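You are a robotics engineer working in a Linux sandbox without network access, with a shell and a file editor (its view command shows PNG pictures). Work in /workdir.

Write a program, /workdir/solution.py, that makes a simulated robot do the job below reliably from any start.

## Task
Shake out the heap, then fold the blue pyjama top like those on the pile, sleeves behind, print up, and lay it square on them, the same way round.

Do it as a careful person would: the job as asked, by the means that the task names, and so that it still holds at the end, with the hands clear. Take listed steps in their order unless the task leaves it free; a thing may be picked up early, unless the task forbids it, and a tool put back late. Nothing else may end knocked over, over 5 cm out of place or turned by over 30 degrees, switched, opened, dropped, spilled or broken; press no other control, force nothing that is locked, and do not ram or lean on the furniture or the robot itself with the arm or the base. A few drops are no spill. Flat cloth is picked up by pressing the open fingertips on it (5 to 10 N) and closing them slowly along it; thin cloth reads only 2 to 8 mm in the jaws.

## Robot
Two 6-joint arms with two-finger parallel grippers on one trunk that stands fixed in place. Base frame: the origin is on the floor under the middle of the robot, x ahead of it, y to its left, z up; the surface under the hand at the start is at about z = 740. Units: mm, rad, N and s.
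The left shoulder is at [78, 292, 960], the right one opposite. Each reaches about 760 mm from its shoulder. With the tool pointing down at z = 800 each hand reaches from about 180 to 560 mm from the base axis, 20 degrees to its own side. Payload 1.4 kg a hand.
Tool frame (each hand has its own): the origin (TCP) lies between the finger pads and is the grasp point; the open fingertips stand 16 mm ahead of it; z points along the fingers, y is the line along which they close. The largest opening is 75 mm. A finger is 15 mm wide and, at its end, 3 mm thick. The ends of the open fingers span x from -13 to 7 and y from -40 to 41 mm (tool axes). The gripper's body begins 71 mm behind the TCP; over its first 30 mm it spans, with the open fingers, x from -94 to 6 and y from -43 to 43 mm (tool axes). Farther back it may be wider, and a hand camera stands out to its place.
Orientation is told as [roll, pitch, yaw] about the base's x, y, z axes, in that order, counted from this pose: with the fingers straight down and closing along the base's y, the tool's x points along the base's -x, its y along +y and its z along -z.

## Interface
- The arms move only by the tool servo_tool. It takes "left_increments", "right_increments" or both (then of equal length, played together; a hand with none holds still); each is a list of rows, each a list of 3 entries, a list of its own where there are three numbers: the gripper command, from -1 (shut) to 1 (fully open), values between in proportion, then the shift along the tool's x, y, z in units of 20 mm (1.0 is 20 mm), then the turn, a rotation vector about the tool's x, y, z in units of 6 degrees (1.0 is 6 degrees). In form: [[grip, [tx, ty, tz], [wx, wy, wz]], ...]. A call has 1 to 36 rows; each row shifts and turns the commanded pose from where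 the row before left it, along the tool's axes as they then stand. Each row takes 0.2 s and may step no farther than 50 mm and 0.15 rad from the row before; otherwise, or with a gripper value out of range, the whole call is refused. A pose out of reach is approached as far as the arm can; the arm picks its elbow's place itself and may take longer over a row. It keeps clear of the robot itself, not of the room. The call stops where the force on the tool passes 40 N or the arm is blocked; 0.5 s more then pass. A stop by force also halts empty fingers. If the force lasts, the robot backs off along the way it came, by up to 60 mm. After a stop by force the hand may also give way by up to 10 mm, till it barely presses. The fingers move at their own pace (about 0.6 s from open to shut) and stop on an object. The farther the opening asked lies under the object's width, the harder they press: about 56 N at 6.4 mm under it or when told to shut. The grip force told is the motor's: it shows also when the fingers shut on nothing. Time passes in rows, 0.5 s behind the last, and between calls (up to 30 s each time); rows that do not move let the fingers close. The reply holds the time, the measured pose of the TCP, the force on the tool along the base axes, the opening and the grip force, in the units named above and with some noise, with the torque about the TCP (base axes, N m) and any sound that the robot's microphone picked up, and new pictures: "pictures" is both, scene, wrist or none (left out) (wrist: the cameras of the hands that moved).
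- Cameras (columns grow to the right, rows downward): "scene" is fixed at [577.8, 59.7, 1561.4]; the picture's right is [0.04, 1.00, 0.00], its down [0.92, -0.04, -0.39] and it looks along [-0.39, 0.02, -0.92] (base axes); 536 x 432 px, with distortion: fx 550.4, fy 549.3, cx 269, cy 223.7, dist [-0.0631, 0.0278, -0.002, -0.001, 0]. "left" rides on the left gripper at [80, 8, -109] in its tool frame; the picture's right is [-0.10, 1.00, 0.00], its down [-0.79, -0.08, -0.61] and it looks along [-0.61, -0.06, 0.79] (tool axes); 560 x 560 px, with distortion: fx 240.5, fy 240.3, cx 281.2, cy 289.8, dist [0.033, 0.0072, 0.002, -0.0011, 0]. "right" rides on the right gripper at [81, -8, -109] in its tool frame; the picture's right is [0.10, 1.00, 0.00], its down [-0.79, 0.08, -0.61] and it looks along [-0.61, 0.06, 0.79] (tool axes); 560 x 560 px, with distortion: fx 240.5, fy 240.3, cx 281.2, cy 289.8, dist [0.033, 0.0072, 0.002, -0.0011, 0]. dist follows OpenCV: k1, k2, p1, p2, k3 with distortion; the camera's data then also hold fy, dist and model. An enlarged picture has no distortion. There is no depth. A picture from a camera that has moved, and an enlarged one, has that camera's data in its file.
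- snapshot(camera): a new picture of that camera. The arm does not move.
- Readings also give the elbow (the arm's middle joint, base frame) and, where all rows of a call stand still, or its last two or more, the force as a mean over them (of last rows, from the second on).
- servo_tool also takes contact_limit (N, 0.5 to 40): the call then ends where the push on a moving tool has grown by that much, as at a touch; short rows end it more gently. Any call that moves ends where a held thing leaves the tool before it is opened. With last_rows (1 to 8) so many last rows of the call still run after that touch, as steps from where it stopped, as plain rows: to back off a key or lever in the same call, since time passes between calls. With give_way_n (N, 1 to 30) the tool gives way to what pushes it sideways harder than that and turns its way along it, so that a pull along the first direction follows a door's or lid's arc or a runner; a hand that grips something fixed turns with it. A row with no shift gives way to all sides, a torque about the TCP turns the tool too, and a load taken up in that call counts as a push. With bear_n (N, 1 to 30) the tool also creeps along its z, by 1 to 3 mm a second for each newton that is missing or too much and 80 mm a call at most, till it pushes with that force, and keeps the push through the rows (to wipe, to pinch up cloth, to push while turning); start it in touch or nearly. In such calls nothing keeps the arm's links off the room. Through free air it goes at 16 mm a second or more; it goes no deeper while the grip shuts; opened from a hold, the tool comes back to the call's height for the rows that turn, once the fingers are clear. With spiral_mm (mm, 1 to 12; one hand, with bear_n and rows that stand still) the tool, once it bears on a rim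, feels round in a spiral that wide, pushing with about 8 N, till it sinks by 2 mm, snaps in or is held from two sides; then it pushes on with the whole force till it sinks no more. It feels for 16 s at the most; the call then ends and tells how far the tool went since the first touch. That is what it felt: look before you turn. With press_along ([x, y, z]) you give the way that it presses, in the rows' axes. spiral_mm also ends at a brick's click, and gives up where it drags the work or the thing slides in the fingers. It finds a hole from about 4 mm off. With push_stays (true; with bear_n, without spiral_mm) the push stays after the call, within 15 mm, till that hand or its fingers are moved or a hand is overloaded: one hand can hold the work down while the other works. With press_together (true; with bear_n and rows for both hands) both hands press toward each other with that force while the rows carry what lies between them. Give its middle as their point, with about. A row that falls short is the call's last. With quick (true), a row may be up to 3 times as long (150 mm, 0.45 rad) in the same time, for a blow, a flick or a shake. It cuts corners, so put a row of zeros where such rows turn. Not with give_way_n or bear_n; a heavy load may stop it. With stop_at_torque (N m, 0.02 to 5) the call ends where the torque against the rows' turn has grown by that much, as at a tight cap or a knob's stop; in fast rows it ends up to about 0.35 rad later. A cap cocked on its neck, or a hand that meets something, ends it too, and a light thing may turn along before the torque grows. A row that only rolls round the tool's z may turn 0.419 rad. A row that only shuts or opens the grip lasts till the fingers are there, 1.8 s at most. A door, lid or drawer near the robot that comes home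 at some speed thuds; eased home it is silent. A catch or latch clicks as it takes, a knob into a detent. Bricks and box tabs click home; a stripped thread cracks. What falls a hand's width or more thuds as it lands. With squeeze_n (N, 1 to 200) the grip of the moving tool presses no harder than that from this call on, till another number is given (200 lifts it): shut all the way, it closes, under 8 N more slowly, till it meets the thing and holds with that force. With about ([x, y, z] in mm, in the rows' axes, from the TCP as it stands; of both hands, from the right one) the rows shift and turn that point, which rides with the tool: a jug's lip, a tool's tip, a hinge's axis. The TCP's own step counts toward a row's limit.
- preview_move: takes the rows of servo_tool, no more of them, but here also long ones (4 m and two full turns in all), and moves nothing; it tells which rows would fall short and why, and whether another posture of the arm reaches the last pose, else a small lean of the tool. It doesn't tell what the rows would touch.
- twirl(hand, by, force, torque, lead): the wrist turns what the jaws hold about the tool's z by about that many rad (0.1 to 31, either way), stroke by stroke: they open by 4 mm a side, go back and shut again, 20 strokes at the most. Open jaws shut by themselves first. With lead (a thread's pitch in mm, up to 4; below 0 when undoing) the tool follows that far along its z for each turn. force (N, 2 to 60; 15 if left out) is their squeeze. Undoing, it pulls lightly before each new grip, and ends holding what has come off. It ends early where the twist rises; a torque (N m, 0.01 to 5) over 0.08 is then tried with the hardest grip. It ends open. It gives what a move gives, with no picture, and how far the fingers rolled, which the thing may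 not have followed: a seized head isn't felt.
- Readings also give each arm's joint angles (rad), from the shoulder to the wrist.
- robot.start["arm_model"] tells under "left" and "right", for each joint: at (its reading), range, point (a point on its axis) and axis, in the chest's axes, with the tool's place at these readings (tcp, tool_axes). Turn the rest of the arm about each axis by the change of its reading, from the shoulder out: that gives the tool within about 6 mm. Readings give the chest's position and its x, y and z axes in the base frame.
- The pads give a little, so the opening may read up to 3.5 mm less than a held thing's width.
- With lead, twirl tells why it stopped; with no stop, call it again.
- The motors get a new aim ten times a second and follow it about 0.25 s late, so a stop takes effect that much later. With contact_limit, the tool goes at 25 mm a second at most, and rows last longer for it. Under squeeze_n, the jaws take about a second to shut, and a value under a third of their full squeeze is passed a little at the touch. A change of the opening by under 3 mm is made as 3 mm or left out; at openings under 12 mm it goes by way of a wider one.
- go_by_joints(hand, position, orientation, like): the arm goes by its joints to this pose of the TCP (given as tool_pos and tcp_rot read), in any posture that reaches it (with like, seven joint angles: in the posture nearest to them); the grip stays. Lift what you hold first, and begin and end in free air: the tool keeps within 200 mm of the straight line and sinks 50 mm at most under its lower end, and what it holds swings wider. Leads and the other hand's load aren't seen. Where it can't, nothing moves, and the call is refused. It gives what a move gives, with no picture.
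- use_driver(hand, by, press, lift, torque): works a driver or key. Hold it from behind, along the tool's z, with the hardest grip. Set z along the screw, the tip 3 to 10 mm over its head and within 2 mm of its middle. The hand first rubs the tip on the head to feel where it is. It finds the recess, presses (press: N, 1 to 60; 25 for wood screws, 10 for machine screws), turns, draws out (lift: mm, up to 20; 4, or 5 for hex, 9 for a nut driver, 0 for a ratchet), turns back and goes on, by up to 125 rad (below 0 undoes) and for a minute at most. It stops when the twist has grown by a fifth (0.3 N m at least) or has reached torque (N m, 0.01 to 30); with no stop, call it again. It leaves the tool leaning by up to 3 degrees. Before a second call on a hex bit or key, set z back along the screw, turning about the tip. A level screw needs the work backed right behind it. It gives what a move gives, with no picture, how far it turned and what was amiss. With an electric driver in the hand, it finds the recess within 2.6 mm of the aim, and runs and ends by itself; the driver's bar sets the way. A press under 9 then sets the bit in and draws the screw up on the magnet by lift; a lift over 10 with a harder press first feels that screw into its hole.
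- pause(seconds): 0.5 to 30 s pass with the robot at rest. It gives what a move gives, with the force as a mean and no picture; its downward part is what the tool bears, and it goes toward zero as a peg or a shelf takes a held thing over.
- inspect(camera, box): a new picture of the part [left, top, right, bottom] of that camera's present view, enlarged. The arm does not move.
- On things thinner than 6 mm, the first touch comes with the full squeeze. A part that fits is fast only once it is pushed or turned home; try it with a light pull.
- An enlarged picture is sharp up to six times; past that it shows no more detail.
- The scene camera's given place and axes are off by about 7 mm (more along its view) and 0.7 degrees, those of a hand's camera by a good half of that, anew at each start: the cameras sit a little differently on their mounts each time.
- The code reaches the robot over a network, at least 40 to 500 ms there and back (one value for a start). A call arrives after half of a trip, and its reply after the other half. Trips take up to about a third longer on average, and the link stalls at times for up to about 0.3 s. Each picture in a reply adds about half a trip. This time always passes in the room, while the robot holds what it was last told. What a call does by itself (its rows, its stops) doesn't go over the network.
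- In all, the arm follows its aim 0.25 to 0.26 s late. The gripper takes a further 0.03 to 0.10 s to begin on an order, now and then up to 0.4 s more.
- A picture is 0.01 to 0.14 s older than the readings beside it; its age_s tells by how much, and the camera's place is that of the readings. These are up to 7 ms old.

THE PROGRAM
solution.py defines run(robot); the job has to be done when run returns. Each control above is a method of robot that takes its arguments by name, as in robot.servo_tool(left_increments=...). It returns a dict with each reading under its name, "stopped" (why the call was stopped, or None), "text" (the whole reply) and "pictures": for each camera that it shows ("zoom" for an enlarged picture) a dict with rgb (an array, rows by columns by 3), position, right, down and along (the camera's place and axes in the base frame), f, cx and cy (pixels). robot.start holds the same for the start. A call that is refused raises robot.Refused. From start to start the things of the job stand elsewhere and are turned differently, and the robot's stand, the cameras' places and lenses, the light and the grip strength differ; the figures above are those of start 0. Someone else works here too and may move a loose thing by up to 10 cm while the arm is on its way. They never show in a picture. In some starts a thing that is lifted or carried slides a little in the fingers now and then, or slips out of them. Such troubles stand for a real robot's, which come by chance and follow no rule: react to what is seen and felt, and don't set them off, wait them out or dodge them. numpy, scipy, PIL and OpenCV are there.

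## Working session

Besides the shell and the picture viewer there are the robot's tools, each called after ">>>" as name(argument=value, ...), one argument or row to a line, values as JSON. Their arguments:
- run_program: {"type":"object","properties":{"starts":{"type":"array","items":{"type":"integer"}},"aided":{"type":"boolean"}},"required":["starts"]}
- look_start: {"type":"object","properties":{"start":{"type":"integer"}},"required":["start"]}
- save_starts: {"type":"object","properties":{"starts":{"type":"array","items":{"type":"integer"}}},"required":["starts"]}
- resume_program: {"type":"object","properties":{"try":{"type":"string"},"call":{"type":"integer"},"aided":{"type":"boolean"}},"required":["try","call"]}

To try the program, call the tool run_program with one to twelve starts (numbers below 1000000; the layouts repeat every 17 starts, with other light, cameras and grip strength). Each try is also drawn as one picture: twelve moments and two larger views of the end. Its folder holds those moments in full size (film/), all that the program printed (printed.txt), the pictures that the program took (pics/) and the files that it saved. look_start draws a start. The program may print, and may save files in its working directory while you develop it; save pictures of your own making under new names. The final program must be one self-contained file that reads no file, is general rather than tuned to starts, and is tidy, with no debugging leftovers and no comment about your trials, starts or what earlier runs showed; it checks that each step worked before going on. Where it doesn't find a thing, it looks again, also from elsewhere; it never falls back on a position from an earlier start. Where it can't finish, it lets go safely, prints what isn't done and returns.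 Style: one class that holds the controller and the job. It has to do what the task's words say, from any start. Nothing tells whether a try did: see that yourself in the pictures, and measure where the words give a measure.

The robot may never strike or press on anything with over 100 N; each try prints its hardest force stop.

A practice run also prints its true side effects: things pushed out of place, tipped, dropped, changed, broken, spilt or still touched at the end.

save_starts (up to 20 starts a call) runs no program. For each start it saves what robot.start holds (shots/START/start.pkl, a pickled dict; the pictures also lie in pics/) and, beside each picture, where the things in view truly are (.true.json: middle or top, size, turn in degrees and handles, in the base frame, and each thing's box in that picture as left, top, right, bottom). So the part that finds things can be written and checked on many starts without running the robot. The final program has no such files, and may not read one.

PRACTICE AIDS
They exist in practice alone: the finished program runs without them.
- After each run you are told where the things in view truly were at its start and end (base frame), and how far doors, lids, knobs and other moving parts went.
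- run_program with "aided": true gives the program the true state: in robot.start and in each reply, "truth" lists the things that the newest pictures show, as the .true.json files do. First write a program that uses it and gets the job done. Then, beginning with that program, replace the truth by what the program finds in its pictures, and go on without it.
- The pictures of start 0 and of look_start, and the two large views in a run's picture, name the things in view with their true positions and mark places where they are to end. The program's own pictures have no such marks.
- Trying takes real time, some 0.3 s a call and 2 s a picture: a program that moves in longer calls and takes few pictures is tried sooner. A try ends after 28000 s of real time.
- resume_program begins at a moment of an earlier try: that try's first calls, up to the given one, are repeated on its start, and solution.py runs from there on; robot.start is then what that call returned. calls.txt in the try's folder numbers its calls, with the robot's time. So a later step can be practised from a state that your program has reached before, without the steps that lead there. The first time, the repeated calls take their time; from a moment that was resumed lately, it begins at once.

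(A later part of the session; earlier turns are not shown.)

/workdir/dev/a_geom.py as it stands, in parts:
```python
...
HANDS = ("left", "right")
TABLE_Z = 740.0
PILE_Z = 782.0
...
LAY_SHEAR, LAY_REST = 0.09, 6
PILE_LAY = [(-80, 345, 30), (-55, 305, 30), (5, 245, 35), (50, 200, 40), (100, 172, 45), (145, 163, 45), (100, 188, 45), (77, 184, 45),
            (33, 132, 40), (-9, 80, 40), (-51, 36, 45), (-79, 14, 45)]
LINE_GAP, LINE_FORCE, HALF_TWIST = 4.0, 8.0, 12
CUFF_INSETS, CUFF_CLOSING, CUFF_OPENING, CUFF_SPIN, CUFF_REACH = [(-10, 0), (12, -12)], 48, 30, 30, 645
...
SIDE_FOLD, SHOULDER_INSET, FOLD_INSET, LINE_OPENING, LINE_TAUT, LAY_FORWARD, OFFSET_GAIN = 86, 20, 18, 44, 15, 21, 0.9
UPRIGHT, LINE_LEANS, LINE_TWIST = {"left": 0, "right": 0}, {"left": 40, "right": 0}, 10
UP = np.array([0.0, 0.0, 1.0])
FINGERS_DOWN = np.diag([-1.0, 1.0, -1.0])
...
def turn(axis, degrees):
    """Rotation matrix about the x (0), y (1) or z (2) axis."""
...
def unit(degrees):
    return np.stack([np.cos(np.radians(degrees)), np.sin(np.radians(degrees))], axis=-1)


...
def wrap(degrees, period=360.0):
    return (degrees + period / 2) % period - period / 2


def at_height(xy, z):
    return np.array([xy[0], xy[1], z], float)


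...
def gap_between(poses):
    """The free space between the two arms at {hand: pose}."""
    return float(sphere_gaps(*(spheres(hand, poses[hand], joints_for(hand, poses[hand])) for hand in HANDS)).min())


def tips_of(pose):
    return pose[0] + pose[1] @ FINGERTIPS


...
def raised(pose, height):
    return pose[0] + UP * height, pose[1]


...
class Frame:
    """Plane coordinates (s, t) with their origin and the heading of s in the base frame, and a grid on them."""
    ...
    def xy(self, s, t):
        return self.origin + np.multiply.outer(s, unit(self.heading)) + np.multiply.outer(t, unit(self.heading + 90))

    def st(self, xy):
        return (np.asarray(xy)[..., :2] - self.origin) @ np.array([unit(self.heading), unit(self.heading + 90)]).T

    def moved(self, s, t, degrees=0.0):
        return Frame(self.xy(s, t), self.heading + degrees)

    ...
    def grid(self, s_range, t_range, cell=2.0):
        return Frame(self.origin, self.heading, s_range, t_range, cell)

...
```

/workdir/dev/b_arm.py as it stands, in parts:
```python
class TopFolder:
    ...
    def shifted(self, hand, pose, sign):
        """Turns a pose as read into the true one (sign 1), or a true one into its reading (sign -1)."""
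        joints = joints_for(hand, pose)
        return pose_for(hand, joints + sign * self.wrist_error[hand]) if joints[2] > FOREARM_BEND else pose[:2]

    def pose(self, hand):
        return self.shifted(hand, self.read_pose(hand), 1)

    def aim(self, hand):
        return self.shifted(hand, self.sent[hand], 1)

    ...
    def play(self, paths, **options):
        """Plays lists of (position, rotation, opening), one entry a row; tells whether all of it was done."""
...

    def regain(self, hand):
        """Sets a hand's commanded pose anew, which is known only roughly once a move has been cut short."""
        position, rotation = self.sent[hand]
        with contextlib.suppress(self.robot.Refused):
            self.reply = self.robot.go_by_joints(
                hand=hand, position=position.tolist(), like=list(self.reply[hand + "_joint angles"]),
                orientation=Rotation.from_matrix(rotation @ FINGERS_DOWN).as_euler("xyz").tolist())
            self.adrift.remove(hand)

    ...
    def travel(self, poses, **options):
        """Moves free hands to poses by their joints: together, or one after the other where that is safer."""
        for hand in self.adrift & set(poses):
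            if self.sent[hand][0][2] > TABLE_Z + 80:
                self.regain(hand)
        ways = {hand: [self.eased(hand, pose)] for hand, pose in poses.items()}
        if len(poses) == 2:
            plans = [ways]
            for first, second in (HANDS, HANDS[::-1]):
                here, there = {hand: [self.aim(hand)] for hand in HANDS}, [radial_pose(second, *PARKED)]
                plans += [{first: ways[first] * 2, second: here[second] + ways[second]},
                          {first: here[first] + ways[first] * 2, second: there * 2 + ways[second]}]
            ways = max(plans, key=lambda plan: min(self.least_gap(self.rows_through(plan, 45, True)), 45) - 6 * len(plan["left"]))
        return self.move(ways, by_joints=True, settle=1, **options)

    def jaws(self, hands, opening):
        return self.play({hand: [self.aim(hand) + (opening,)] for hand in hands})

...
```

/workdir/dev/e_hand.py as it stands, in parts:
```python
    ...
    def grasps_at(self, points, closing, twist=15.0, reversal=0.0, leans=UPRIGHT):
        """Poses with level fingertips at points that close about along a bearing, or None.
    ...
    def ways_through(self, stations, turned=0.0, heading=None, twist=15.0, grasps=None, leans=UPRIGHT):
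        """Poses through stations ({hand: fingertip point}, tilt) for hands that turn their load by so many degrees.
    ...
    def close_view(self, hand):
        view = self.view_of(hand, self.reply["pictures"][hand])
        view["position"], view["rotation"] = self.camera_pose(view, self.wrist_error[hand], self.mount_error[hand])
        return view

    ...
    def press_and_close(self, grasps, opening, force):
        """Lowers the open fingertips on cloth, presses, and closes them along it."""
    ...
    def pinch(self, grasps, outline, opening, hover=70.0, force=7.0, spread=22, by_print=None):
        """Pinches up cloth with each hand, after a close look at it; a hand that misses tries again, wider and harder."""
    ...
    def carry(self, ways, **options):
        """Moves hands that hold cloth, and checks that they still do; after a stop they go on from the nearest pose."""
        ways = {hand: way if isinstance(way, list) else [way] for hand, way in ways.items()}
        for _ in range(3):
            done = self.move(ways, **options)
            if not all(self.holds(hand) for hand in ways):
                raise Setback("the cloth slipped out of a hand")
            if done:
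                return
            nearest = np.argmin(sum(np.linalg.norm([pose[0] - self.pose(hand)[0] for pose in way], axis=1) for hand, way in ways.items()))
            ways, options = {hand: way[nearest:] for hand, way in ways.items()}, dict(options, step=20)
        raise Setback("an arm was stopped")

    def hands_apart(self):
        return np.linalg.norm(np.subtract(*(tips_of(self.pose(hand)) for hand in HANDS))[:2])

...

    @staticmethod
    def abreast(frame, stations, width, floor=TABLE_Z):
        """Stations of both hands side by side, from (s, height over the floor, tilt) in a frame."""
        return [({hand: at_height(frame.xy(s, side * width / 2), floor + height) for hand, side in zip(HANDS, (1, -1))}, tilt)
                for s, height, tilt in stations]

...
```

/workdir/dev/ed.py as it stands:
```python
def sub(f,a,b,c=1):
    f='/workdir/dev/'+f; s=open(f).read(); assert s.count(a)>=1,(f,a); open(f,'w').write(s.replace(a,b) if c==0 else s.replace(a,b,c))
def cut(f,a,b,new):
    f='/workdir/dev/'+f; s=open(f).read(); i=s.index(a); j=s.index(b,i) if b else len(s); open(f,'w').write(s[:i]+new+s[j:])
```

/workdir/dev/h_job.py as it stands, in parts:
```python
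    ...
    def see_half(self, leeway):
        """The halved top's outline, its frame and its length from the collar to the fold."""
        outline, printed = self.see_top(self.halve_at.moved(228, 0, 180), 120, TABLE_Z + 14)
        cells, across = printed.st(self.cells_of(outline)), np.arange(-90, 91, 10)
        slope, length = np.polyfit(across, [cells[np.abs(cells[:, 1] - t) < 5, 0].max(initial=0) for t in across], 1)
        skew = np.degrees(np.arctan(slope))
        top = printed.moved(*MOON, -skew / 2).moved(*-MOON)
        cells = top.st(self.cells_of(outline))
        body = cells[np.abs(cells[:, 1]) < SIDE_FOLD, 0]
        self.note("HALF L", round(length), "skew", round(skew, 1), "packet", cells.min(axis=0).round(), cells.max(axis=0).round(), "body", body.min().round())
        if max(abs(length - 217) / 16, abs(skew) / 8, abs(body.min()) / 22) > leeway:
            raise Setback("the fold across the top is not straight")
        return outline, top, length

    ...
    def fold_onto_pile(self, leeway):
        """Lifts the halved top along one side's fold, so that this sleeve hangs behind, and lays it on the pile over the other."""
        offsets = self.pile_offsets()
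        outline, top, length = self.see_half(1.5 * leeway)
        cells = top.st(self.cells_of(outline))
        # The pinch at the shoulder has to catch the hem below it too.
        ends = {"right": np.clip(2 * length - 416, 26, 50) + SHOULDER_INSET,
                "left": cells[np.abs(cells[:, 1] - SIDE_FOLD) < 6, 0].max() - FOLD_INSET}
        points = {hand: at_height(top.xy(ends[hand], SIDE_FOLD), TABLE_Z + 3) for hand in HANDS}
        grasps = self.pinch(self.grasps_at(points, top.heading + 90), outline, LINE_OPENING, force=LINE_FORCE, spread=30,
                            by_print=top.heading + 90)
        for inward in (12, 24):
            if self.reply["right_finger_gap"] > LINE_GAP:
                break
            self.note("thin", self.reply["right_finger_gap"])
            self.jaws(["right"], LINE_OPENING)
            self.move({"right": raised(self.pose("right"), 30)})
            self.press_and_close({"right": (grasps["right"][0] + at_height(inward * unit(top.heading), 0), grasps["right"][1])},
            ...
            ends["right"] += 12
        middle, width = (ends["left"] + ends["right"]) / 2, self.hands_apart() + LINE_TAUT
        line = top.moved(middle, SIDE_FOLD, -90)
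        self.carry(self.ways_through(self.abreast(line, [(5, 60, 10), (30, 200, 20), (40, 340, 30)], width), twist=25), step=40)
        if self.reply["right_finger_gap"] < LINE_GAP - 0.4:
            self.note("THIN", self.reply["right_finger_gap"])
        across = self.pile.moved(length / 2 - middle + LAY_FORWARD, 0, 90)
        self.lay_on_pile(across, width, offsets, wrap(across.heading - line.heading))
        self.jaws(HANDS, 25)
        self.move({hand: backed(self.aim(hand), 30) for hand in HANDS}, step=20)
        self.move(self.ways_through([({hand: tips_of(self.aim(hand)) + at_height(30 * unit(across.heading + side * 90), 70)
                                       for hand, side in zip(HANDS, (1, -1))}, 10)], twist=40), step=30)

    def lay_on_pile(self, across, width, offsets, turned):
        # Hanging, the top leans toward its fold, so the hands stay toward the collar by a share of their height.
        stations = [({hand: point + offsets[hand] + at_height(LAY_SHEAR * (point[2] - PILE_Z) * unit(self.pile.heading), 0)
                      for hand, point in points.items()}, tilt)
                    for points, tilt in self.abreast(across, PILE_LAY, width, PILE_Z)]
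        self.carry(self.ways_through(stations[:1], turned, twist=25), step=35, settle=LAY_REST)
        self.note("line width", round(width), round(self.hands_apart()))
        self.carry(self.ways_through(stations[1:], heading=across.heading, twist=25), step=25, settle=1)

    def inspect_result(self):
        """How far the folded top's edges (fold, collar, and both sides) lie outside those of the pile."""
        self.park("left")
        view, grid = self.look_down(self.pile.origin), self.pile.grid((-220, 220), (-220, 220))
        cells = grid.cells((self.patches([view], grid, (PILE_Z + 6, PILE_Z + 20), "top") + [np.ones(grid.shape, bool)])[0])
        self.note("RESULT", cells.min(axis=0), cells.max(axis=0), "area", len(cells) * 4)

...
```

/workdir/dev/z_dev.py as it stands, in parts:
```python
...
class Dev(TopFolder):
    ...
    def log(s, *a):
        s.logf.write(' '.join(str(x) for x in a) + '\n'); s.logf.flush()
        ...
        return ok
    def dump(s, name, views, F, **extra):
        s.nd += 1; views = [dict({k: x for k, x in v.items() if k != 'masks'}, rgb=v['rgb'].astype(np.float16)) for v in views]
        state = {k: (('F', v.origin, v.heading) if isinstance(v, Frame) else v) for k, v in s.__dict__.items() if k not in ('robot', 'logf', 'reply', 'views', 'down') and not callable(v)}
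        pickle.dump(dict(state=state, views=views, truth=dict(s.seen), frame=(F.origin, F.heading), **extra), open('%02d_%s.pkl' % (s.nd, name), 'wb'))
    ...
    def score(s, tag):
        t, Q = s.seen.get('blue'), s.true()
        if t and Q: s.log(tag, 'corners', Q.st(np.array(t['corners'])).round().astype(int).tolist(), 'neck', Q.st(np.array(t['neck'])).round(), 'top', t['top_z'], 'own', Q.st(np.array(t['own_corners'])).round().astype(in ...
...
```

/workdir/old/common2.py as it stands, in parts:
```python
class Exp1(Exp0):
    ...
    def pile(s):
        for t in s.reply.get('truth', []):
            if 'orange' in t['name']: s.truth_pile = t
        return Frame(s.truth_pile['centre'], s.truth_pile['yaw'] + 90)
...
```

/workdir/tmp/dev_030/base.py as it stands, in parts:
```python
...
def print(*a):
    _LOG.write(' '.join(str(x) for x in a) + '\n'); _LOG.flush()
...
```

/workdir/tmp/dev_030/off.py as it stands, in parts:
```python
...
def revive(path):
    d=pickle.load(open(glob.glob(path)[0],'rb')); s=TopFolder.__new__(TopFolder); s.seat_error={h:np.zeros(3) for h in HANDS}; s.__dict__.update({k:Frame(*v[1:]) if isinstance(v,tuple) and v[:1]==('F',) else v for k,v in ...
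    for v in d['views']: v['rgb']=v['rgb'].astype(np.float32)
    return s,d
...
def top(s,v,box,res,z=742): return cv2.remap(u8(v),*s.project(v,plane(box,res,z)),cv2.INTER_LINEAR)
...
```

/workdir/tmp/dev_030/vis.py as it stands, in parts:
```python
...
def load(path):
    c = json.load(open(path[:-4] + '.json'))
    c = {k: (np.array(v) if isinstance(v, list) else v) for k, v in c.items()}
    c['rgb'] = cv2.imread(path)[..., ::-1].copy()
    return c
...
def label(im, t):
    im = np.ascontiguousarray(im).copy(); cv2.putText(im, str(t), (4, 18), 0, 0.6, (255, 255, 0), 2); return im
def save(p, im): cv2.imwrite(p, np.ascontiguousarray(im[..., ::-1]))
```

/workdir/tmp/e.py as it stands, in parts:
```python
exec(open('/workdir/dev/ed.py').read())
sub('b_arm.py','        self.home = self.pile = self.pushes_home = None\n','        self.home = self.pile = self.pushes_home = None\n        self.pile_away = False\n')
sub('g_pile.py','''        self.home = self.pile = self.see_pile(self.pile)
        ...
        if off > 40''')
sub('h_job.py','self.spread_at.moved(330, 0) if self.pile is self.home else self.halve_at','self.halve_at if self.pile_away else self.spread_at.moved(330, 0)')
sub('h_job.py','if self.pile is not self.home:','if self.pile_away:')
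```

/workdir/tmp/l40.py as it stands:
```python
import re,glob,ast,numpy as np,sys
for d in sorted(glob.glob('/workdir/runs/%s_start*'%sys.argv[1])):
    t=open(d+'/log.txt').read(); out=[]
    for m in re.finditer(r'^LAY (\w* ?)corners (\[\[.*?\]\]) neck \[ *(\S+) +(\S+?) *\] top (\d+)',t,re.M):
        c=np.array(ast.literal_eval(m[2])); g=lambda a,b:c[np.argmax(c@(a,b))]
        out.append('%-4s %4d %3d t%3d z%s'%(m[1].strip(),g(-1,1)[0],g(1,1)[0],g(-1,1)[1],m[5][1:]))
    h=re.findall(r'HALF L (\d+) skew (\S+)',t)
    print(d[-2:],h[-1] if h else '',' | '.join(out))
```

View /workdir/tmp/a.png

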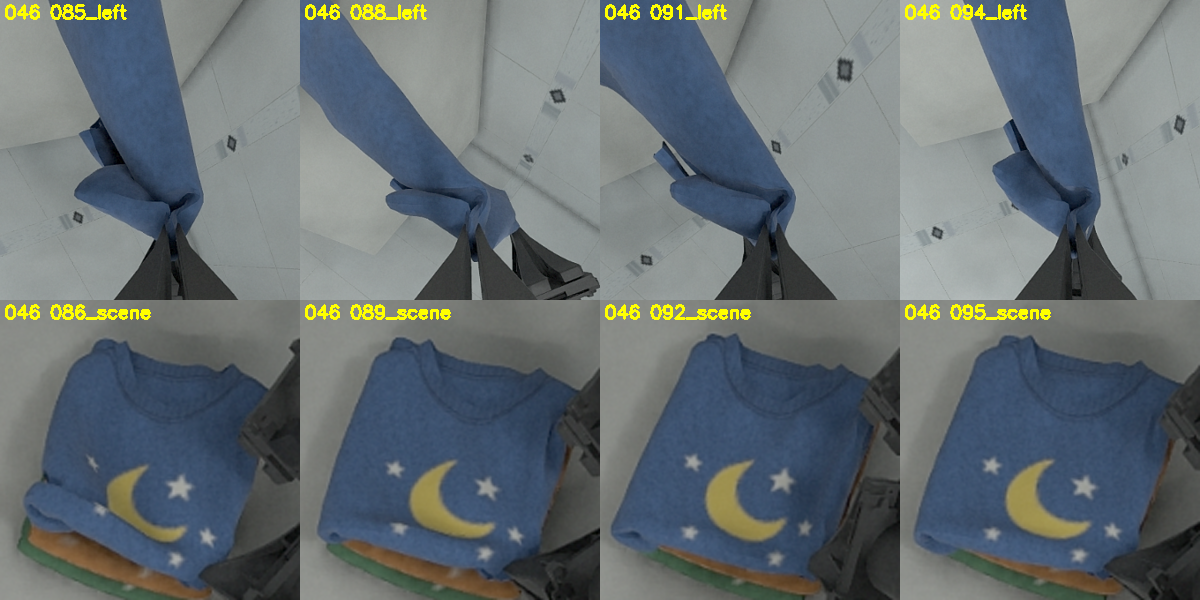

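```bash
cd /workdir && python3 - <<'E'
exec(open('/workdir/dev/ed.py').read())
sub('b_arm.py','''        for hand in self.adrift & set(poses):
            if self.sent[hand][0][2] > TABLE_Z + 80:
                self.regain(hand)
        ways = {hand: [self.eased''','''        self.regain(poses)
        ways = {hand: [self.eased''')
cut('b_arm.py','    def regain(','    @staticmethod\n    def between','''    def regain(self, hands):
        """Sets the commanded pose of hands in free air anew where a move that was cut short has left it uncertain."""
        for hand in self.adrift & set(hands):
            position, rotation = self.sent[hand]
            if position[2] > TABLE_Z + 80:
                with contextlib.suppress(self.robot.Refused):
                    self.reply = self.robot.go_by_joints(
                        hand=hand, position=position.tolist(), like=list(self.reply[hand + "_joint angles"]),
                        orientation=Rotation.from_matrix(rotation @ FINGERS_DOWN).as_euler("xyz").tolist())
                    self.adrift.remove(hand)

''')
sub('e_hand.py','''        for _ in range(3):
            done = self.move(ways, **options)''','''        for _ in range(3):
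            self.regain(ways)
            done = self.move(ways, **options)''')
sub('h_job.py','if max(abs(length - 217) / 16, abs(skew) / 8, abs(body.min()) / 22) > leeway:','if max(abs(length - 216) / 15, abs(skew) / 4.5, abs(body.min() - 4) / 17) > leeway:')
cut('h_job.py','        grasps = self.pinch(self.grasps_at(points, top.heading + 90)','        self.jaws(HANDS, 25)','''        grasps = self.pinch(self.grasps_at(points, top.heading + 90, leans=LINE_LEANS), outline, LINE_OPENING, force=LINE_FORCE, spread=30,
                            by_print=top.heading + 90)
        if self.reply["right_finger_gap"] < LINE_GAP:
            self.note("thin", self.reply["right_finger_gap"])
            self.jaws(["right"], LINE_OPENING)
            self.move({"right": raised(self.pose("right"), 30)})
            self.press_and_close({"right": grasps["right"]}, LINE_OPENING, LINE_FORCE + 2)
        middle, width = (ends["left"] + ends["right"]) / 2, self.hands_apart() + LINE_TAUT
        line = top.moved(middle, SIDE_FOLD, -90)
        self.carry(self.ways_through(self.abreast(line, [(5, 60, 5), (30, 200, 15), (40, 340, 25)], width), 0, line.heading, LINE_TWIST,
                                     grasps, LINE_LEANS), step=40)
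        # While the pile is pushed home, the top creeps a little ahead on it.
        creep = CREEP * Frame(self.pile.origin, self.pile.heading + wrap(self.home.heading - self.pile.heading) / 2).st(self.home.origin)
        across = self.pile.moved(*(length / 2 - middle + LAY_FORWARD, 0) - creep, 90)
        self.lay_on_pile(across, width, offsets, wrap(across.heading - line.heading), grasps)
''')
cut('h_job.py','    def lay_on_pile(','    def inspect_result','''    def lay_on_pile(self, across, width, offsets, turned, grasps, leans=LAY_LEANS):
        # Hanging, the top leans toward its fold, so the hands stay toward the collar by a share of their height.
        stations = [({hand: point + offsets[hand] + at_height(LAY_SHEAR * (point[2] - PILE_Z) * unit(self.pile.heading), 0)
                      for hand, point in points.items()}, tilt)
                    for points, tilt in self.abreast(across, PILE_LAY, width, PILE_Z)]
        ways = self.ways_through(stations, turned, across.heading, LINE_TWIST, grasps, leans)
        self.carry({hand: way[0] for hand, way in ways.items()}, step=35, settle=LAY_REST)
        self.note("line width", round(width), round(self.hands_apart()))
        self.carry({hand: way[1:] for hand, way in ways.items()}, step=25, settle=1)

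''')
sub('a_geom.py','LINE_GAP, LINE_FORCE, HALF_TWIST = 4.0, 8.0, 12','LINE_GAP, LINE_FORCE, HALF_TWIST, CREEP = 3.0, 8.0, 12, 0.022')
sub('a_geom.py','UPRIGHT, LINE_LEANS, LINE_TWIST = {"left": 0, "right": 0}, {"left": 40, "right": 0}, 10','UPRIGHT, LINE_LEANS, LAY_LEANS, LINE_TWIST = {"left": 0, "right": 0}, {"left": 35, "right": 0}, {"left": 10, "right": 0}, 12')
E
cat > dev/exp22.py <<'E'
LAYS = dict(l35=(35, 0), l10=(10, 0), m20=(-20, -8), y15=(10, 15))
class Exp(Dev):
    def return_pile(s, covered):
        if not covered: super().return_pile(covered)
    def carry(s, ways, **o):
        if o.get('settle') == LAY_REST: o['pictures'] = 'wrist'
        super().carry(ways, **o)
    def lay_on_pile(s, across, width, offsets, turned, grasps):
        names = list(LAYS); k = STARTS.index(s.N); names = (names[k % 3:3] + names[:k % 3])[::1 if k < 6 else -1] + names[3:]
        s.log('pinch pitch', [round(np.degrees(np.arcsin(-grasps[h][1][2, 0]))) for h in HANDS])
        for i, name in enumerate(names):
            if i: s.carry(s.ways_through(s.abreast(across, [(-40, 130, 40), (0, 240, 35), (0, 345, 30)], width, PILE_Z), turned, across.heading, LINE_TWIST, grasps, LINE_LEANS), step=40)
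            lean, yaw = LAYS[name]
            super().lay_on_pile(across, width, offsets, turned, dict(grasps, left=(None, turn(2, yaw) @ grasps['left'][1])), dict(left=lean, right=0))
            s.play({h: [s.aim(h) + (0.0,)] for h in HANDS}, pictures='both'); s.score('LAY ' + name); s.log('pitch', [round(np.degrees(np.arcsin(-s.aim(h)[1][2, 0]))) for h in HANDS])
            s.dump('lay', [s.close_view(h) for h in HANDS], s.pile.moved(114.5, 0, 180), tips={h: tips_of(s.pose(h)) for h in HANDS}, name=name, scene=s.reply['pictures']['scene'])
STARTS = [68, 69, 70, 71, 72, 73, 74, 76, 77, 78, 79, 80]
VAR = {}
E
sed -i "s/def dump(s, name, views, F, \*\*extra)/def dump(s, name, views, F, \/, **extra)/" dev/z_dev.py
cat > tmp/grip.py <<'E'
exec(open('/workdir/dev/off.py').read())
def ang(R,heading):
    y=turn(2,-heading)@R[:,1]; return '%3d/%3d/%3d'%(np.degrees(np.arcsin(y[0])),np.degrees(np.arcsin(-R[2,0])),np.degrees(np.arcsin(y[2])))
for k in sorted(glob.glob('runs/%s_start*'%sys.argv[1])):
    s,d=revive(sorted(glob.glob(k+'/*_hem.pkl'))[-1]); top=Frame(*d['frame']); out={h:[] for h in HANDS}
    def move(ways,**o):
        for h,w in ways.items():
            w=w if isinstance(w,list) else [w]; s.sent[h]=s.shifted(h,w[-1],-1)
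    pts={h:at_height(top.xy(e,SIDE_FOLD),743) for h,e in (('left',197),('right',46))}
    g=s.grasps_at(pts,top.heading+90,leans=LINE_LEANS); move(g)
    for h in HANDS: out[h].append(ang(g[h][1],top.heading+180))
    line=top.moved(121,SIDE_FOLD,-90); width=166
    w=s.ways_through(s.abreast(line,[(5,60,5),(30,200,15),(40,340,25)],width),0,line.heading,LINE_TWIST,g,LINE_LEANS); move(w)
    for h in HANDS: out[h].append(ang(w[h][-1][1],top.heading+180))
    across=s.pile.moved(108-121+21,8,90); st=s.abreast(across,PILE_LAY,width,PILE_Z)
    w=s.ways_through(st,wrap(across.heading-line.heading),across.heading,LINE_TWIST,g,LAY_LEANS)
    for h in HANDS: out[h]+=[ang(w[h][i][1],s.pile.heading) for i in (0,1,3,5,8,11)]
    for h in HANDS: print(k[-2:],h[0],' | '.join(out[h]), round(min(gap_between({h:w[h][i] for h in HANDS}) for i in range(12))))
E
OMP_NUM_THREADS=1 python3 tmp/grip.py 043 | sort -k2,2 -s; bash dev/mk.sh exp22; cat dev/fake.py | head -40
```

```text
51 l   0/ 37/  0 |  -1/ 33/ 17 |  -2/ 58/ 21 |  -2/ 53/ 21 |  -2/ 39/ 25 |  -2/ 34/ 29 |   0/ 25/ 44 |  -1/ 31/ 34 45
52 l   0/ 37/  0 |   0/ 33/ 18 |  -3/ 86/ -2 |  -4/ 86/ -2 |  -6/ 74/  0 |  -7/ 66/  9 |  -4/ 54/ 24 |  -2/ 59/ 11 43
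53 l   0/ 37/  0 |  -1/ 33/ 17 |  -1/ 39/ 34 |   0/ 35/ 33 |  -1/ 27/ 32 |   0/ 19/ 47 |   0/ 20/ 35 |  -1/ 27/ 29 44
54 l   0/ 37/  0 |  -1/ 33/ 17 |  -2/ 50/ 28 |  -1/ 46/ 27 |  -1/ 35/ 28 |   0/ 22/ 46 |   0/ 22/ 43 |  -1/ 18/ 53 45
55 l   0/ 37/  0 |  -1/ 33/ 17 |  -2/ 51/ 28 |  -1/ 47/ 28 |  -1/ 37/ 28 |  -1/ 23/ 47 |   0/ 21/ 47 |  -1/ 23/ 44 45
56 l   0/ 37/  0 |  -1/ 33/ 18 |  -2/ 48/ 29 |  -1/ 44/ 28 |  -1/ 34/ 29 |  -1/ 22/ 46 |   0/ 21/ 43 |  -1/ 21/ 43 45
58 l   0/ 37/  0 |  -1/ 33/ 17 |  -2/ 50/ 20 |  -2/ 44/ 21 |  -1/ 25/ 30 |  -1/ 19/ 36 |   0/ 16/ 42 |  -1/ 19/ 39 44
59 l   0/ 37/  0 |  -1/ 33/ 17 |  -1/ 61/ 18 |  -1/ 56/ 17 |  -2/ 39/ 19 |  -2/ 31/ 26 |  -1/ 35/ 22 |  -1/ 33/ 41 44
60 l   0/ 37/  0 |  -1/ 35/ 17 |   9/ 51/ 19 |   2/ 46/ 19 |  -1/ 30/ 21 |  -1/ 23/ 31 |  -1/ 26/ 23 |  -1/ 27/ 29 44
61 l   0/ 37/  0 |  -1/ 33/ 18 |  -2/ 44/ 34 |  -1/ 39/ 35 |  -1/ 31/ 34 |   0/ 20/ 50 |   0/ 20/ 45 |   0/ 20/ 43 45
65 l   0/ 37/  0 |  -1/ 33/ 17 |  -2/ 44/ 33 |  -1/ 41/ 32 |  -1/ 29/ 38 |   0/ 20/ 50 |   0/ 20/ 45 |   0/ 18/ 43 45
66 l   0/ 37/  0 |  -1/ 33/ 17 |  -2/ 51/ 27 |  -1/ 47/ 26 |  -2/ 35/ 29 |  -1/ 23/ 46 |   0/ 21/ 46 |  -1/ 25/ 38 45
51 r -21/ 34/  0 | -16/ 13/-42 | -22/  5/-29 | -21/  5/-28 | -22/  9/-29 | -24/ 12/-31 | -22/ 15/-34 | -26/ 14/-32 45
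52 r  -2/  6/  0 |  -2/  1/-20 | -24/-19/-21 | -22/-19/-21 | -14/-16/-25 |  -9/ -9/-34 | -12/ -7/-44 |  -7/ -4/-66 43
53 r  -1/  6/  0 |  -1/  2/-32 |  -2/  0/-26 |  -2/  0/-26 |  -2/  0/-28 |  -2/  5/-38 |  -2/  9/-36 |  -3/  2/-47 44
54 r  -9/ 21/  0 |  -7/  7/-40 | -10/  0/-29 |  -9/  0/-29 | -10/  2/-30 | -10/  7/-37 | -10/ 10/-34 | -12/  3/-29 45
55 r -14/ 27/  0 | -11/ 10/-41 | -15/  4/-32 | -14/  4/-31 | -15/  6/-31 | -16/ 10/-36 | -15/ 12/-34 | -18/  8/-23 45
56 r -14/ 29/  0 | -11/ 10/-42 | -14/  6/-31 | -14/  6/-30 | -15/  7/-30 | -16/ 11/-36 | -16/ 14/-31 | -16/ 11/-26 45
58 r -17/ 32/  0 | -13/ 12/-42 | -17/  8/-31 | -17/  8/-30 | -19/ 16/-28 | -21/ 22/-29 | -20/ 19/-28 | -22/ 16/-30 44
59 r -11/ 25/  0 |  -9/  9/-41 | -20/ -7/-28 | -19/ -5/-27 | -15/  4/-31 | -14/ 10/-33 | -19/ 11/-33 | -23/  1/-33 44
60 r -28/ 32/ -1 | -21/ 19/-44 | -28/ 15/-44 | -25/ 12/-40 | -25/ 21/-42 | -20/ 18/-55 | -27/ 26/-36 | -31/ 23/-31 44
61 r -20/ 34/  0 | -15/ 13/-43 | -19/  9/-31 | -21/ 10/-25 | -22/ 11/-26 | -22/ 15/-35 | -22/ 17/-31 | -24/ 17/-27 45
65 r -11/ 23/  0 |  -8/  8/-40 | -10/  5/-29 | -10/  5/-29 | -12/  7/-31 | -12/  8/-37 | -12/ 12/-33 | -14/ 14/-29 45
66 r -18/ 31/  0 | -14/ 12/-42 | -17/ 10/-30 | -18/ 10/-29 | -19/ 11/-29 | -20/ 14/-35 | -19/ 15/-33 | -20/ 17/-33 45
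"""dry run of solution.py against a kinematic stand-in with recorded pictures (catches crashes only)"""
import sys, os, pickle, numpy as np
from scipy.spatial.transform import Rotation as Rot
N=int(sys.argv[1]); d=f'/workdir/tmp/dry_start{N}'; os.makedirs(d,exist_ok=True); os.chdir(d)
G={}; exec(compile(open('/workdir/solution.py').read(),'solution.py','exec'),G)
import cv2
st=pickle.load(open(f'/workdir/shots/{N%17}/start.pkl','rb')); R0=np.diag([-1.,1,-1])
class Fake:
    class Refused(Exception): pass
    def __init__(s):
        s.start=st; s.p={h:(np.array(st[h+'_tool_pos']),Rot.from_euler('xyz',st[h+'_tcp_rot']).as_matrix()@R0) for h in ('left','right')}; s.t=0; s.g=dict(left=75,right=75)
    def rep(s,cams=()):
        r=dict(st,text='',stopped=None,t=s.t,pictures={c:st['pictures'][c] for c in cams},truth=[])
        for h,(p,R) in s.p.items(): r[h+'_tool_pos']=p.tolist(); r[h+'_tcp_rot']=Rot.from_matrix(R@R0).as_euler('xyz').tolist(); r[h+'_finger_gap']=max(3,s.g[h])
        return r
    def servo_tool(s,pictures=None,quick=False,**k):
        for h in s.p:
            rows=k.get(h+'_increments')
            if not rows: continue
            assert len(rows)<=36; p,R=s.p[h]
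            for g,t,w in rows:
                assert np.linalg.norm(t)*20<=(150 if quick else 50) and np.linalg.norm(w)*np.radians(6)<=(.45 if quick else .15),(t,w)
                p=p+R@np.array(t)*20; R=R@Rot.from_rotvec(np.array(w)*np.radians(6)).as_matrix(); s.g[h]=(g+1)*37.5
                q=G['joints_for'](h,(p,R))
                if q is None or (q<G['JOINT_MIN']).any() or (q>G['JOINT_MAX']).any(): print('ROW OUT',s.t,h,p.round(),None if q is None else q.round(2))
            s.p[h]=p,R; n=len(rows)
        s.t+=n*.2+.5
        return s.rep(dict(both=('scene','left','right'),wrist=('left','right'),scene=('scene',)).get(pictures,()))
    def snapshot(s,camera): return s.rep([camera])

LY=pickle.load(open('/workdir/tmp/layouts.pkl','rb'))[N%17]; Frame=G['Frame']; E=G['Exp']; W=dict(pile=Frame(LY['home'],LY['home'][2]))
def shape(F,f):
    g=Frame(F.xy(200,0),0,(-500,500),(-500,500)); a,b=F.st(g.points(0)).transpose(2,0,1); return G['Outline'](g,f(a,b),744,[None])
shirt=lambda a,b:((a>np.maximum(0.53*(abs(b)-53),0))&(a<410)&(abs(b)<153))|((a>90)&(a<180)&(abs(b)<220))
def survey(s):
    s.table=LY['table']; s.home=s.pile=W['pile']; s.room_yaw=0; s.look_down(s.home.origin); g=Frame(LY['heap'].mean(0),0); m=np.zeros(g.shape,np.uint8)
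    cv2.fillConvexPoly(m,cv2.convexHull(((g.st(LY['heap'])+400)/2)[:,::-1].astype(np.int32)),1); W['heap']=m; W['g']=g; return G['Outline'](g,m>0,744,[None])
def find_top(s,views,z=0):
    import inspect; s.views=views
    if inspect.stack()[1].function=='cuff_grasps':
```

```bash
cd /workdir && OMP_NUM_THREADS=1 timeout 500 python3 dev/fake.py 68 | tail -5; grep -E 'EXC|SETBACK|pitch' tmp/dry_start68/log.txt
```

```text
68 t 168 gap [ 42. 144.] pushes 0 []
pinch pitch [38, 30]
pitch [29, 13]
pitch [17, 18]
pitch [10, 17]
pitch [28, 19]
```

>>> run_program(
  starts=[68,69,70,71,72,73,74,76,77,78,79,80],
  aided=true,
)

```text
start 68: the program ran to its end; ended at 242 s after 80 calls; force stops 0; side effects: pyjama pile was pushed out of place; picture: runs/047_start68/film.png
truly, at the start (base frame, mm): blue pyjama top middle [461.0, 95.0, 771.0], its own corners (two of the hem, then the upper outer ends) [[383.0, 87.0, 741.0], [456.0, 97.0, 742.0], [514.0, -6.0, 741.0], [406.0, 169.0, 741.0]], the middle of its top edge [546.0, 72.0, 745.0], 20% lying open
truly, at the end (base frame, mm): blue pyjama top middle [504.0, -260.0, 793.0], its own corners (two of the hem, then the upper outer ends) [[582.0, -345.0, 771.0], [526.0, -367.0, 783.0], [547.0, -251.0, 790.0], [479.0, -305.0, 783.0]], the middle of its top edge [558.0, -347.0, 793.0], 28% lying open; folded orange pyjama top middle [491.0, -257.0, 771.0], turned -144.0 degrees; folded green pyjama top middle [490.0, -252.0, 750.0], turned -147.0 degrees

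start 69: the program ran to its end; ended at 274 s after 89 calls; force stops 0; side effects: pyjama pile was pushed out of place; picture: runs/047_start69/film.png
truly, at the start (base frame, mm): blue pyjama top middle [393.0, -330.0, 771.0], its own corners (two of the hem, then the upper outer ends) [[326.0, -289.0, 741.0], [390.0, -325.0, 742.0], [373.0, -442.0, 741.0], [395.0, -238.0, 741.0]], the middle of its top edge [446.0, -401.0, 745.0], 21% lying open
truly, at the end (base frame, mm): blue pyjama top middle [475.0, -389.0, 792.0], its own corners (two of the hem, then the upper outer ends) [[558.0, -475.0, 780.0], [498.0, -492.0, 792.0], [502.0, -359.0, 799.0], [473.0, -408.0, 784.0]], the middle of its top edge [502.0, -493.0, 798.0], 29% lying open; folded orange pyjama top middle [454.0, -396.0, 771.0], turned -153.0 degrees; folded green pyjama top middle [456.0, -391.0, 750.0], turned -155.0 degrees

start 70: the program ran to its end; ended at 259 s after 89 calls; force stops 1, the hardest at 40 N; side effects: pyjama pile was pushed out of place; pyjama pile was pushed out of place; picture: runs/047_start70/film.png
truly, at the start (base frame, mm): blue pyjama top middle [428.0, 15.0, 771.0], its own corners (two of the hem, then the upper outer ends) [[379.0, 75.0, 741.0], [427.0, 20.0, 742.0], [373.0, -85.0, 741.0], [461.0, 102.0, 741.0]], the middle of its top edge [456.0, -69.0, 745.0], 21% lying open
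truly, at the end (base frame, mm): blue pyjama top middle [460.0, -242.0, 792.0], its own corners (two of the hem, then the upper outer ends) [[528.0, -325.0, 760.0], [471.0, -347.0, 773.0], [511.0, -242.0, 791.0], [442.0, -291.0, 783.0]], the middle of its top edge [489.0, -340.0, 790.0], 28% lying open; folded orange pyjama top middle [437.0, -232.0, 771.0], turned -154.0 degrees; folded green pyjama top middle [421.0, -289.0, 750.0], turned -158.0 degrees

start 71: the program ran to its end; ended at 395 s after 155 calls; force stops 0; side effects: pyjama pile was pushed out of place; picture: runs/047_start71/film.png
truly, at the start (base frame, mm): blue pyjama top middle [360.0, 139.0, 771.0], its own corners (two of the hem, then the upper outer ends) [[291.0, 101.0, 741.0], [354.0, 139.0, 742.0], [447.0, 66.0, 741.0], [280.0, 186.0, 741.0]], the middle of its top edge [447.0, 151.0, 745.0], 21% lying open
truly, at the end (base frame, mm): blue pyjama top middle [463.0, -247.0, 794.0], its own corners (two of the hem, then the upper outer ends) [[519.0, -349.0, 783.0], [462.0, -366.0, 783.0], [503.0, -245.0, 791.0], [444.0, -298.0, 782.0]], the middle of its top edge [504.0, -326.0, 801.0], 28% lying open; folded orange pyjama top middle [463.0, -255.0, 771.0], turned -152.0 degrees; folded green pyjama top middle [453.0, -255.0, 750.0], turned -153.0 degrees

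start 72: the program ran to its end; ended at 242 s after 80 calls; force stops 0; side effects: pyjama pile was pushed out of place; picture: runs/047_start72/film.png
truly, at the start (base frame, mm): blue pyjama top middle [475.0, 56.0, 771.0], its own corners (two of the hem, then the upper outer ends) [[398.0, 42.0, 741.0], [470.0, 58.0, 742.0], [536.0, -40.0, 741.0], [414.0, 126.0, 741.0]], the middle of its top edge [562.0, 40.0, 745.0], 21% lying open
truly, at the end (base frame, mm): blue pyjama top middle [469.0, -236.0, 795.0], its own corners (two of the hem, then the upper outer ends) [[509.0, -315.0, 787.0], [497.0, -321.0, 787.0], [514.0, -280.0, 788.0], [431.0, -264.0, 783.0]], the middle of its top edge [524.0, -336.0, 801.0], 29% lying open; folded orange pyjama top middle [467.0, -253.0, 771.0], turned -150.0 degrees; folded green pyjama top middle [465.0, -250.0, 750.0], turned -152.0 degrees

start 73: the program ran to its end; ended at 235 s after 80 calls; force stops 0; side effects: pyjama pile was pushed out of place; picture: runs/047_start73/film.png
truly, at the start (base frame, mm): blue pyjama top middle [436.0, 78.0, 771.0], its own corners (two of the hem, then the upper outer ends) [[358.0, 70.0, 741.0], [431.0, 80.0, 742.0], [488.0, -23.0, 741.0], [381.0, 153.0, 741.0]], the middle of its top edge [521.0, 55.0, 745.0], 20% lying open
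truly, at the end (base frame, mm): blue pyjama top middle [474.0, -241.0, 796.0], its own corners (two of the hem, then the upper outer ends) [[540.0, -324.0, 784.0], [499.0, -344.0, 783.0], [530.0, -268.0, 793.0], [440.0, -277.0, 782.0]], the middle of its top edge [536.0, -325.0, 791.0], 27% lying open; folded orange pyjama top middle [471.0, -251.0, 771.0], turned -150.0 degrees; folded green pyjama top middle [469.0, -247.0, 750.0], turned -153.0 degrees

start 74: the program ran to its end; ended at 242 s after 80 calls; force stops 0; side effects: pyjama pile was pushed out of place; picture: runs/047_start74/film.png
truly, at the start (base frame, mm): blue pyjama top middle [521.0, 175.0, 771.0], its own corners (two of the hem, then the upper outer ends) [[443.0, 182.0, 741.0], [516.0, 178.0, 742.0], [553.0, 66.0, 741.0], [481.0, 259.0, 741.0]], the middle of its top edge [600.0, 136.0, 745.0], 21% lying open
truly, at the end (base frame, mm): blue pyjama top middle [473.0, -235.0, 794.0], its own corners (two of the hem, then the upper outer ends) [[548.0, -307.0, 783.0], [502.0, -347.0, 783.0], [521.0, -239.0, 790.0], [444.0, -268.0, 783.0]], the middle of its top edge [536.0, -318.0, 796.0], 29% lying open; folded orange pyjama top middle [468.0, -244.0, 771.0], turned -140.0 degrees; folded green pyjama top middle [466.0, -238.0, 750.0], turned -143.0 degrees

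start 76: the program ran to its end; ended at 272 s after 80 calls; force stops 0; side effects: pyjama pile was pushed out of place; picture: runs/047_start76/film.png
truly, at the start (base frame, mm): blue pyjama top middle [493.0, 34.0, 771.0], its own corners (two of the hem, then the upper outer ends) [[421.0, 4.0, 741.0], [488.0, 35.0, 742.0], [572.0, -48.0, 741.0], [420.0, 90.0, 741.0]], the middle of its top edge [582.0, 36.0, 745.0], 21% lying open
truly, at the end (base frame, mm): blue pyjama top middle [508.0, -215.0, 793.0], its own corners (two of the hem, then the upper outer ends) [[610.0, -281.0, 781.0], [559.0, -328.0, 788.0], [551.0, -214.0, 790.0], [476.0, -252.0, 782.0]], the middle of its top edge [586.0, -279.0, 800.0], 28% lying open; folded orange pyjama top middle [496.0, -227.0, 771.0], turned -133.0 degrees; folded green pyjama top middle [486.0, -220.0, 750.0], turned -134.0 degrees

start 77: the program ran to its end; ended at 290 s after 104 calls; force stops 0; side effects: pyjama pile was pushed out of place; picture: runs/047_start77/film.png
truly, at the start (base frame, mm): blue pyjama top middle [443.0, 264.0, 771.0], its own corners (two of the hem, then the upper outer ends) [[382.0, 216.0, 741.0], [437.0, 263.0, 742.0], [541.0, 207.0, 741.0], [357.0, 298.0, 741.0]], the middle of its top edge [528.0, 290.0, 745.0], 20% lying open
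truly, at the end (base frame, mm): blue pyjama top middle [583.0, -114.0, 794.0], its own corners (two of the hem, then the upper outer ends) [[672.0, -179.0, 783.0], [629.0, -230.0, 791.0], [617.0, -109.0, 790.0], [559.0, -144.0, 782.0]], the middle of its top edge [664.0, -182.0, 797.0], 28% lying open

start 78: the program ran to its end; ended at 240 s after 80 calls; force stops 0; side effects: pyjama pile was pushed out of place; picture: runs/047_start78/film.png
truly, at the start (base frame, mm): blue pyjama top middle [433.0, 95.0, 771.0], its own corners (two of the hem, then the upper outer ends) [[355.0, 85.0, 741.0], [427.0, 97.0, 742.0], [487.0, -5.0, 741.0], [376.0, 168.0, 741.0]], the middle of its top edge [519.0, 74.0, 745.0], 20% lying open
truly, at the end (base frame, mm): blue pyjama top middle [470.0, -259.0, 794.0], its own corners (two of the hem, then the upper outer ends) [[511.0, -355.0, 783.0], [471.0, -377.0, 785.0], [513.0, -273.0, 790.0], [436.0, -277.0, 783.0]], the middle of its top edge [505.0, -354.0, 798.0], 29% lying open; folded orange pyjama top middle [460.0, -263.0, 771.0], turned -159.0 degrees; folded green pyjama top middle [463.0, -260.0, 750.0], turned -162.0 degrees

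start 79: the program ran to its end; ended at 383 s after 136 calls; force stops 0; side effects: pyjama pile was pushed out of place; picture: runs/047_start79/film.png
truly, at the start (base frame, mm): blue pyjama top middle [452.0, 57.0, 771.0], its own corners (two of the hem, then the upper outer ends) [[374.0, 61.0, 741.0], [447.0, 60.0, 742.0], [489.0, -50.0, 741.0], [409.0, 140.0, 741.0]], the middle of its top edge [533.0, 22.0, 745.0], 21% lying open
truly, at the end (base frame, mm): blue pyjama top middle [479.0, -247.0, 794.0], its own corners (two of the hem, then the upper outer ends) [[575.0, -321.0, 775.0], [523.0, -331.0, 787.0], [536.0, -246.0, 794.0], [461.0, -281.0, 782.0]], the middle of its top edge [536.0, -337.0, 791.0], 29% lying open; folded orange pyjama top middle [467.0, -254.0, 771.0], turned -145.0 degrees; folded green pyjama top middle [464.0, -249.0, 750.0], turned -147.0 degrees

start 80: the program ran to its end; ended at 301 s after 89 calls; force stops 0; side effects: pyjama pile was pushed out of place; picture: runs/047_start80/film.png
truly, at the start (base frame, mm): blue pyjama top middle [547.0, 114.0, 771.0], its own corners (two of the hem, then the upper outer ends) [[469.0, 102.0, 741.0], [541.0, 116.0, 742.0], [603.0, 16.0, 741.0], [488.0, 186.0, 741.0]], the middle of its top edge [633.0, 95.0, 745.0], 20% lying open
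truly, at the end (base frame, mm): blue pyjama top middle [479.0, -252.0, 794.0], its own corners (two of the hem, then the upper outer ends) [[548.0, -328.0, 783.0], [503.0, -354.0, 783.0], [528.0, -272.0, 798.0], [455.0, -297.0, 783.0]], the middle of its top edge [534.0, -348.0, 786.0], 28% lying open; folded orange pyjama top middle [477.0, -264.0, 771.0], turned -147.0 degrees; folded green pyjama top middle [472.0, -261.0, 750.0], turned -149.0 degrees
```

```bash
cd /workdir; python3 tmp/l40.py 047; grep -E 'SETBACK|EXC|thin|stopped in' runs/047*/log.txt | cut -c1-200; cat > tmp/lays.py <<'E'
exec(open('/workdir/dev/off.py').read())
ims=[]
for k in sorted(glob.glob('runs/%s_start*'%sys.argv[1])):
    for f in sorted(glob.glob(k+'/*_lay.pkl')):
        d=pickle.load(open(f,'rb')); im=d['scene']['rgb']
        b=(im[...,2].astype(int)>1.5*im[...,0]+10); b=cv2.morphologyEx(b.astype(np.uint8),cv2.MORPH_OPEN,np.ones((5,5))); ys,xs=np.nonzero(b); cy,cx=(int(np.median(ys)),int(np.median(xs))) if len(ys) else (200,200)
        r=int(np.sqrt(max(len(ys),2000))*0.85); im=np.pad(im,((r,r),(r,r),(0,0)))[cy:cy+2*r,cx:cx+2*r]
        ims.append(label(cv2.resize((im/255.)**0.7*255,(245,245),interpolation=cv2.INTER_CUBIC).clip(0,255).astype(np.uint8),'%s %s %d'%(k[-2:],d['name'],d['truth']['blue']['top_z'])))
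save('tmp/a.png',grid(ims,8))
E
python3 tmp/lays.py 047
```

```text
68 ('215', '-0.9') l35   -90 130 t 86 z20 | l10   -88 133 t 88 z14 | m20   -90 131 t 92 z13 | y15   -87 134 t 90 z14
69 ('210', '-2.4') l10   -93 126 t100 z26 | m20   -93 127 t119 z24 | l35   -92 121 t117 z19 | y15   -88 125 t115 z25
70 ('211', '-0.7') m20   -82 129 t 98 z17 | l35   -73 140 t 97 z15 | l10   -73 139 t 98 z13 | y15   -73 142 t 99 z17
71 ('201', '1.2') l35   -92 132 t 89 z20 | l10  -102 130 t 90 z21 | m20  -103 119 t 97 z21 | y15  -106 120 t 80 z25
72 ('213', '0.9') l10  -109 106 t100 z17 | m20  -114  79 t106 z18 | l35  -104 113 t100 z22 | y15  -105  92 t100 z23
73 ('212', '0.9') m20  -109 108 t 77 z21 | l35  -106 111 t 83 z19 | l10  -114 108 t 82 z17 | y15  -114 106 t 74 z17
74 ('213', '-0.8') m20  -106 112 t 93 z27 | l10  -106 114 t 98 z18 | l35  -101 116 t 95 z23 | y15  -103 116 t 95 z20
76 ('209', '1.7') l35   -96 124 t 98 z17 | m20   -93 119 t 97 z17 | l10   -92 122 t103 z19 | y15   -96 121 t 99 z16
77 ('213', '1.3') l10   -95 131 t 68 z19 | l35  -102 122 t 87 z17 | m20   -94 129 t 89 z17 | y15   -89 126 t 90 z21
78 ('214', '-0.9') m20   -90 130 t 92 z24 | l10   -96 126 t 82 z18 | l35   -98 126 t 91 z21 | y15   -88 129 t 96 z22
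79 ('204', '2.7') l35   -89 126 t103 z14 | m20   -94 125 t104 z19 | l10   -94 129 t100 z19 | y15   -92 128 t 95 z15
80 ('216', '-0.4') l10  -112 104 t 87 z15 | l35  -112 103 t 94 z15 | m20  -118  93 t 95 z16 | y15  -112 100 t 86 z16
runs/047_start70/log.txt:t 137.9 real 563 ['stopped in row 4 (right hand): the force on the tool passed its limit at 40 N (the readings are from after the stop); the commanded pose is now the measured
runs/047_start71/log.txt:SETBACK the cloth slipped out of a hand
runs/047_start71/log.txt:SETBACK the print does not show
runs/047_start79/log.txt:SETBACK the fold across the top is not straight
```

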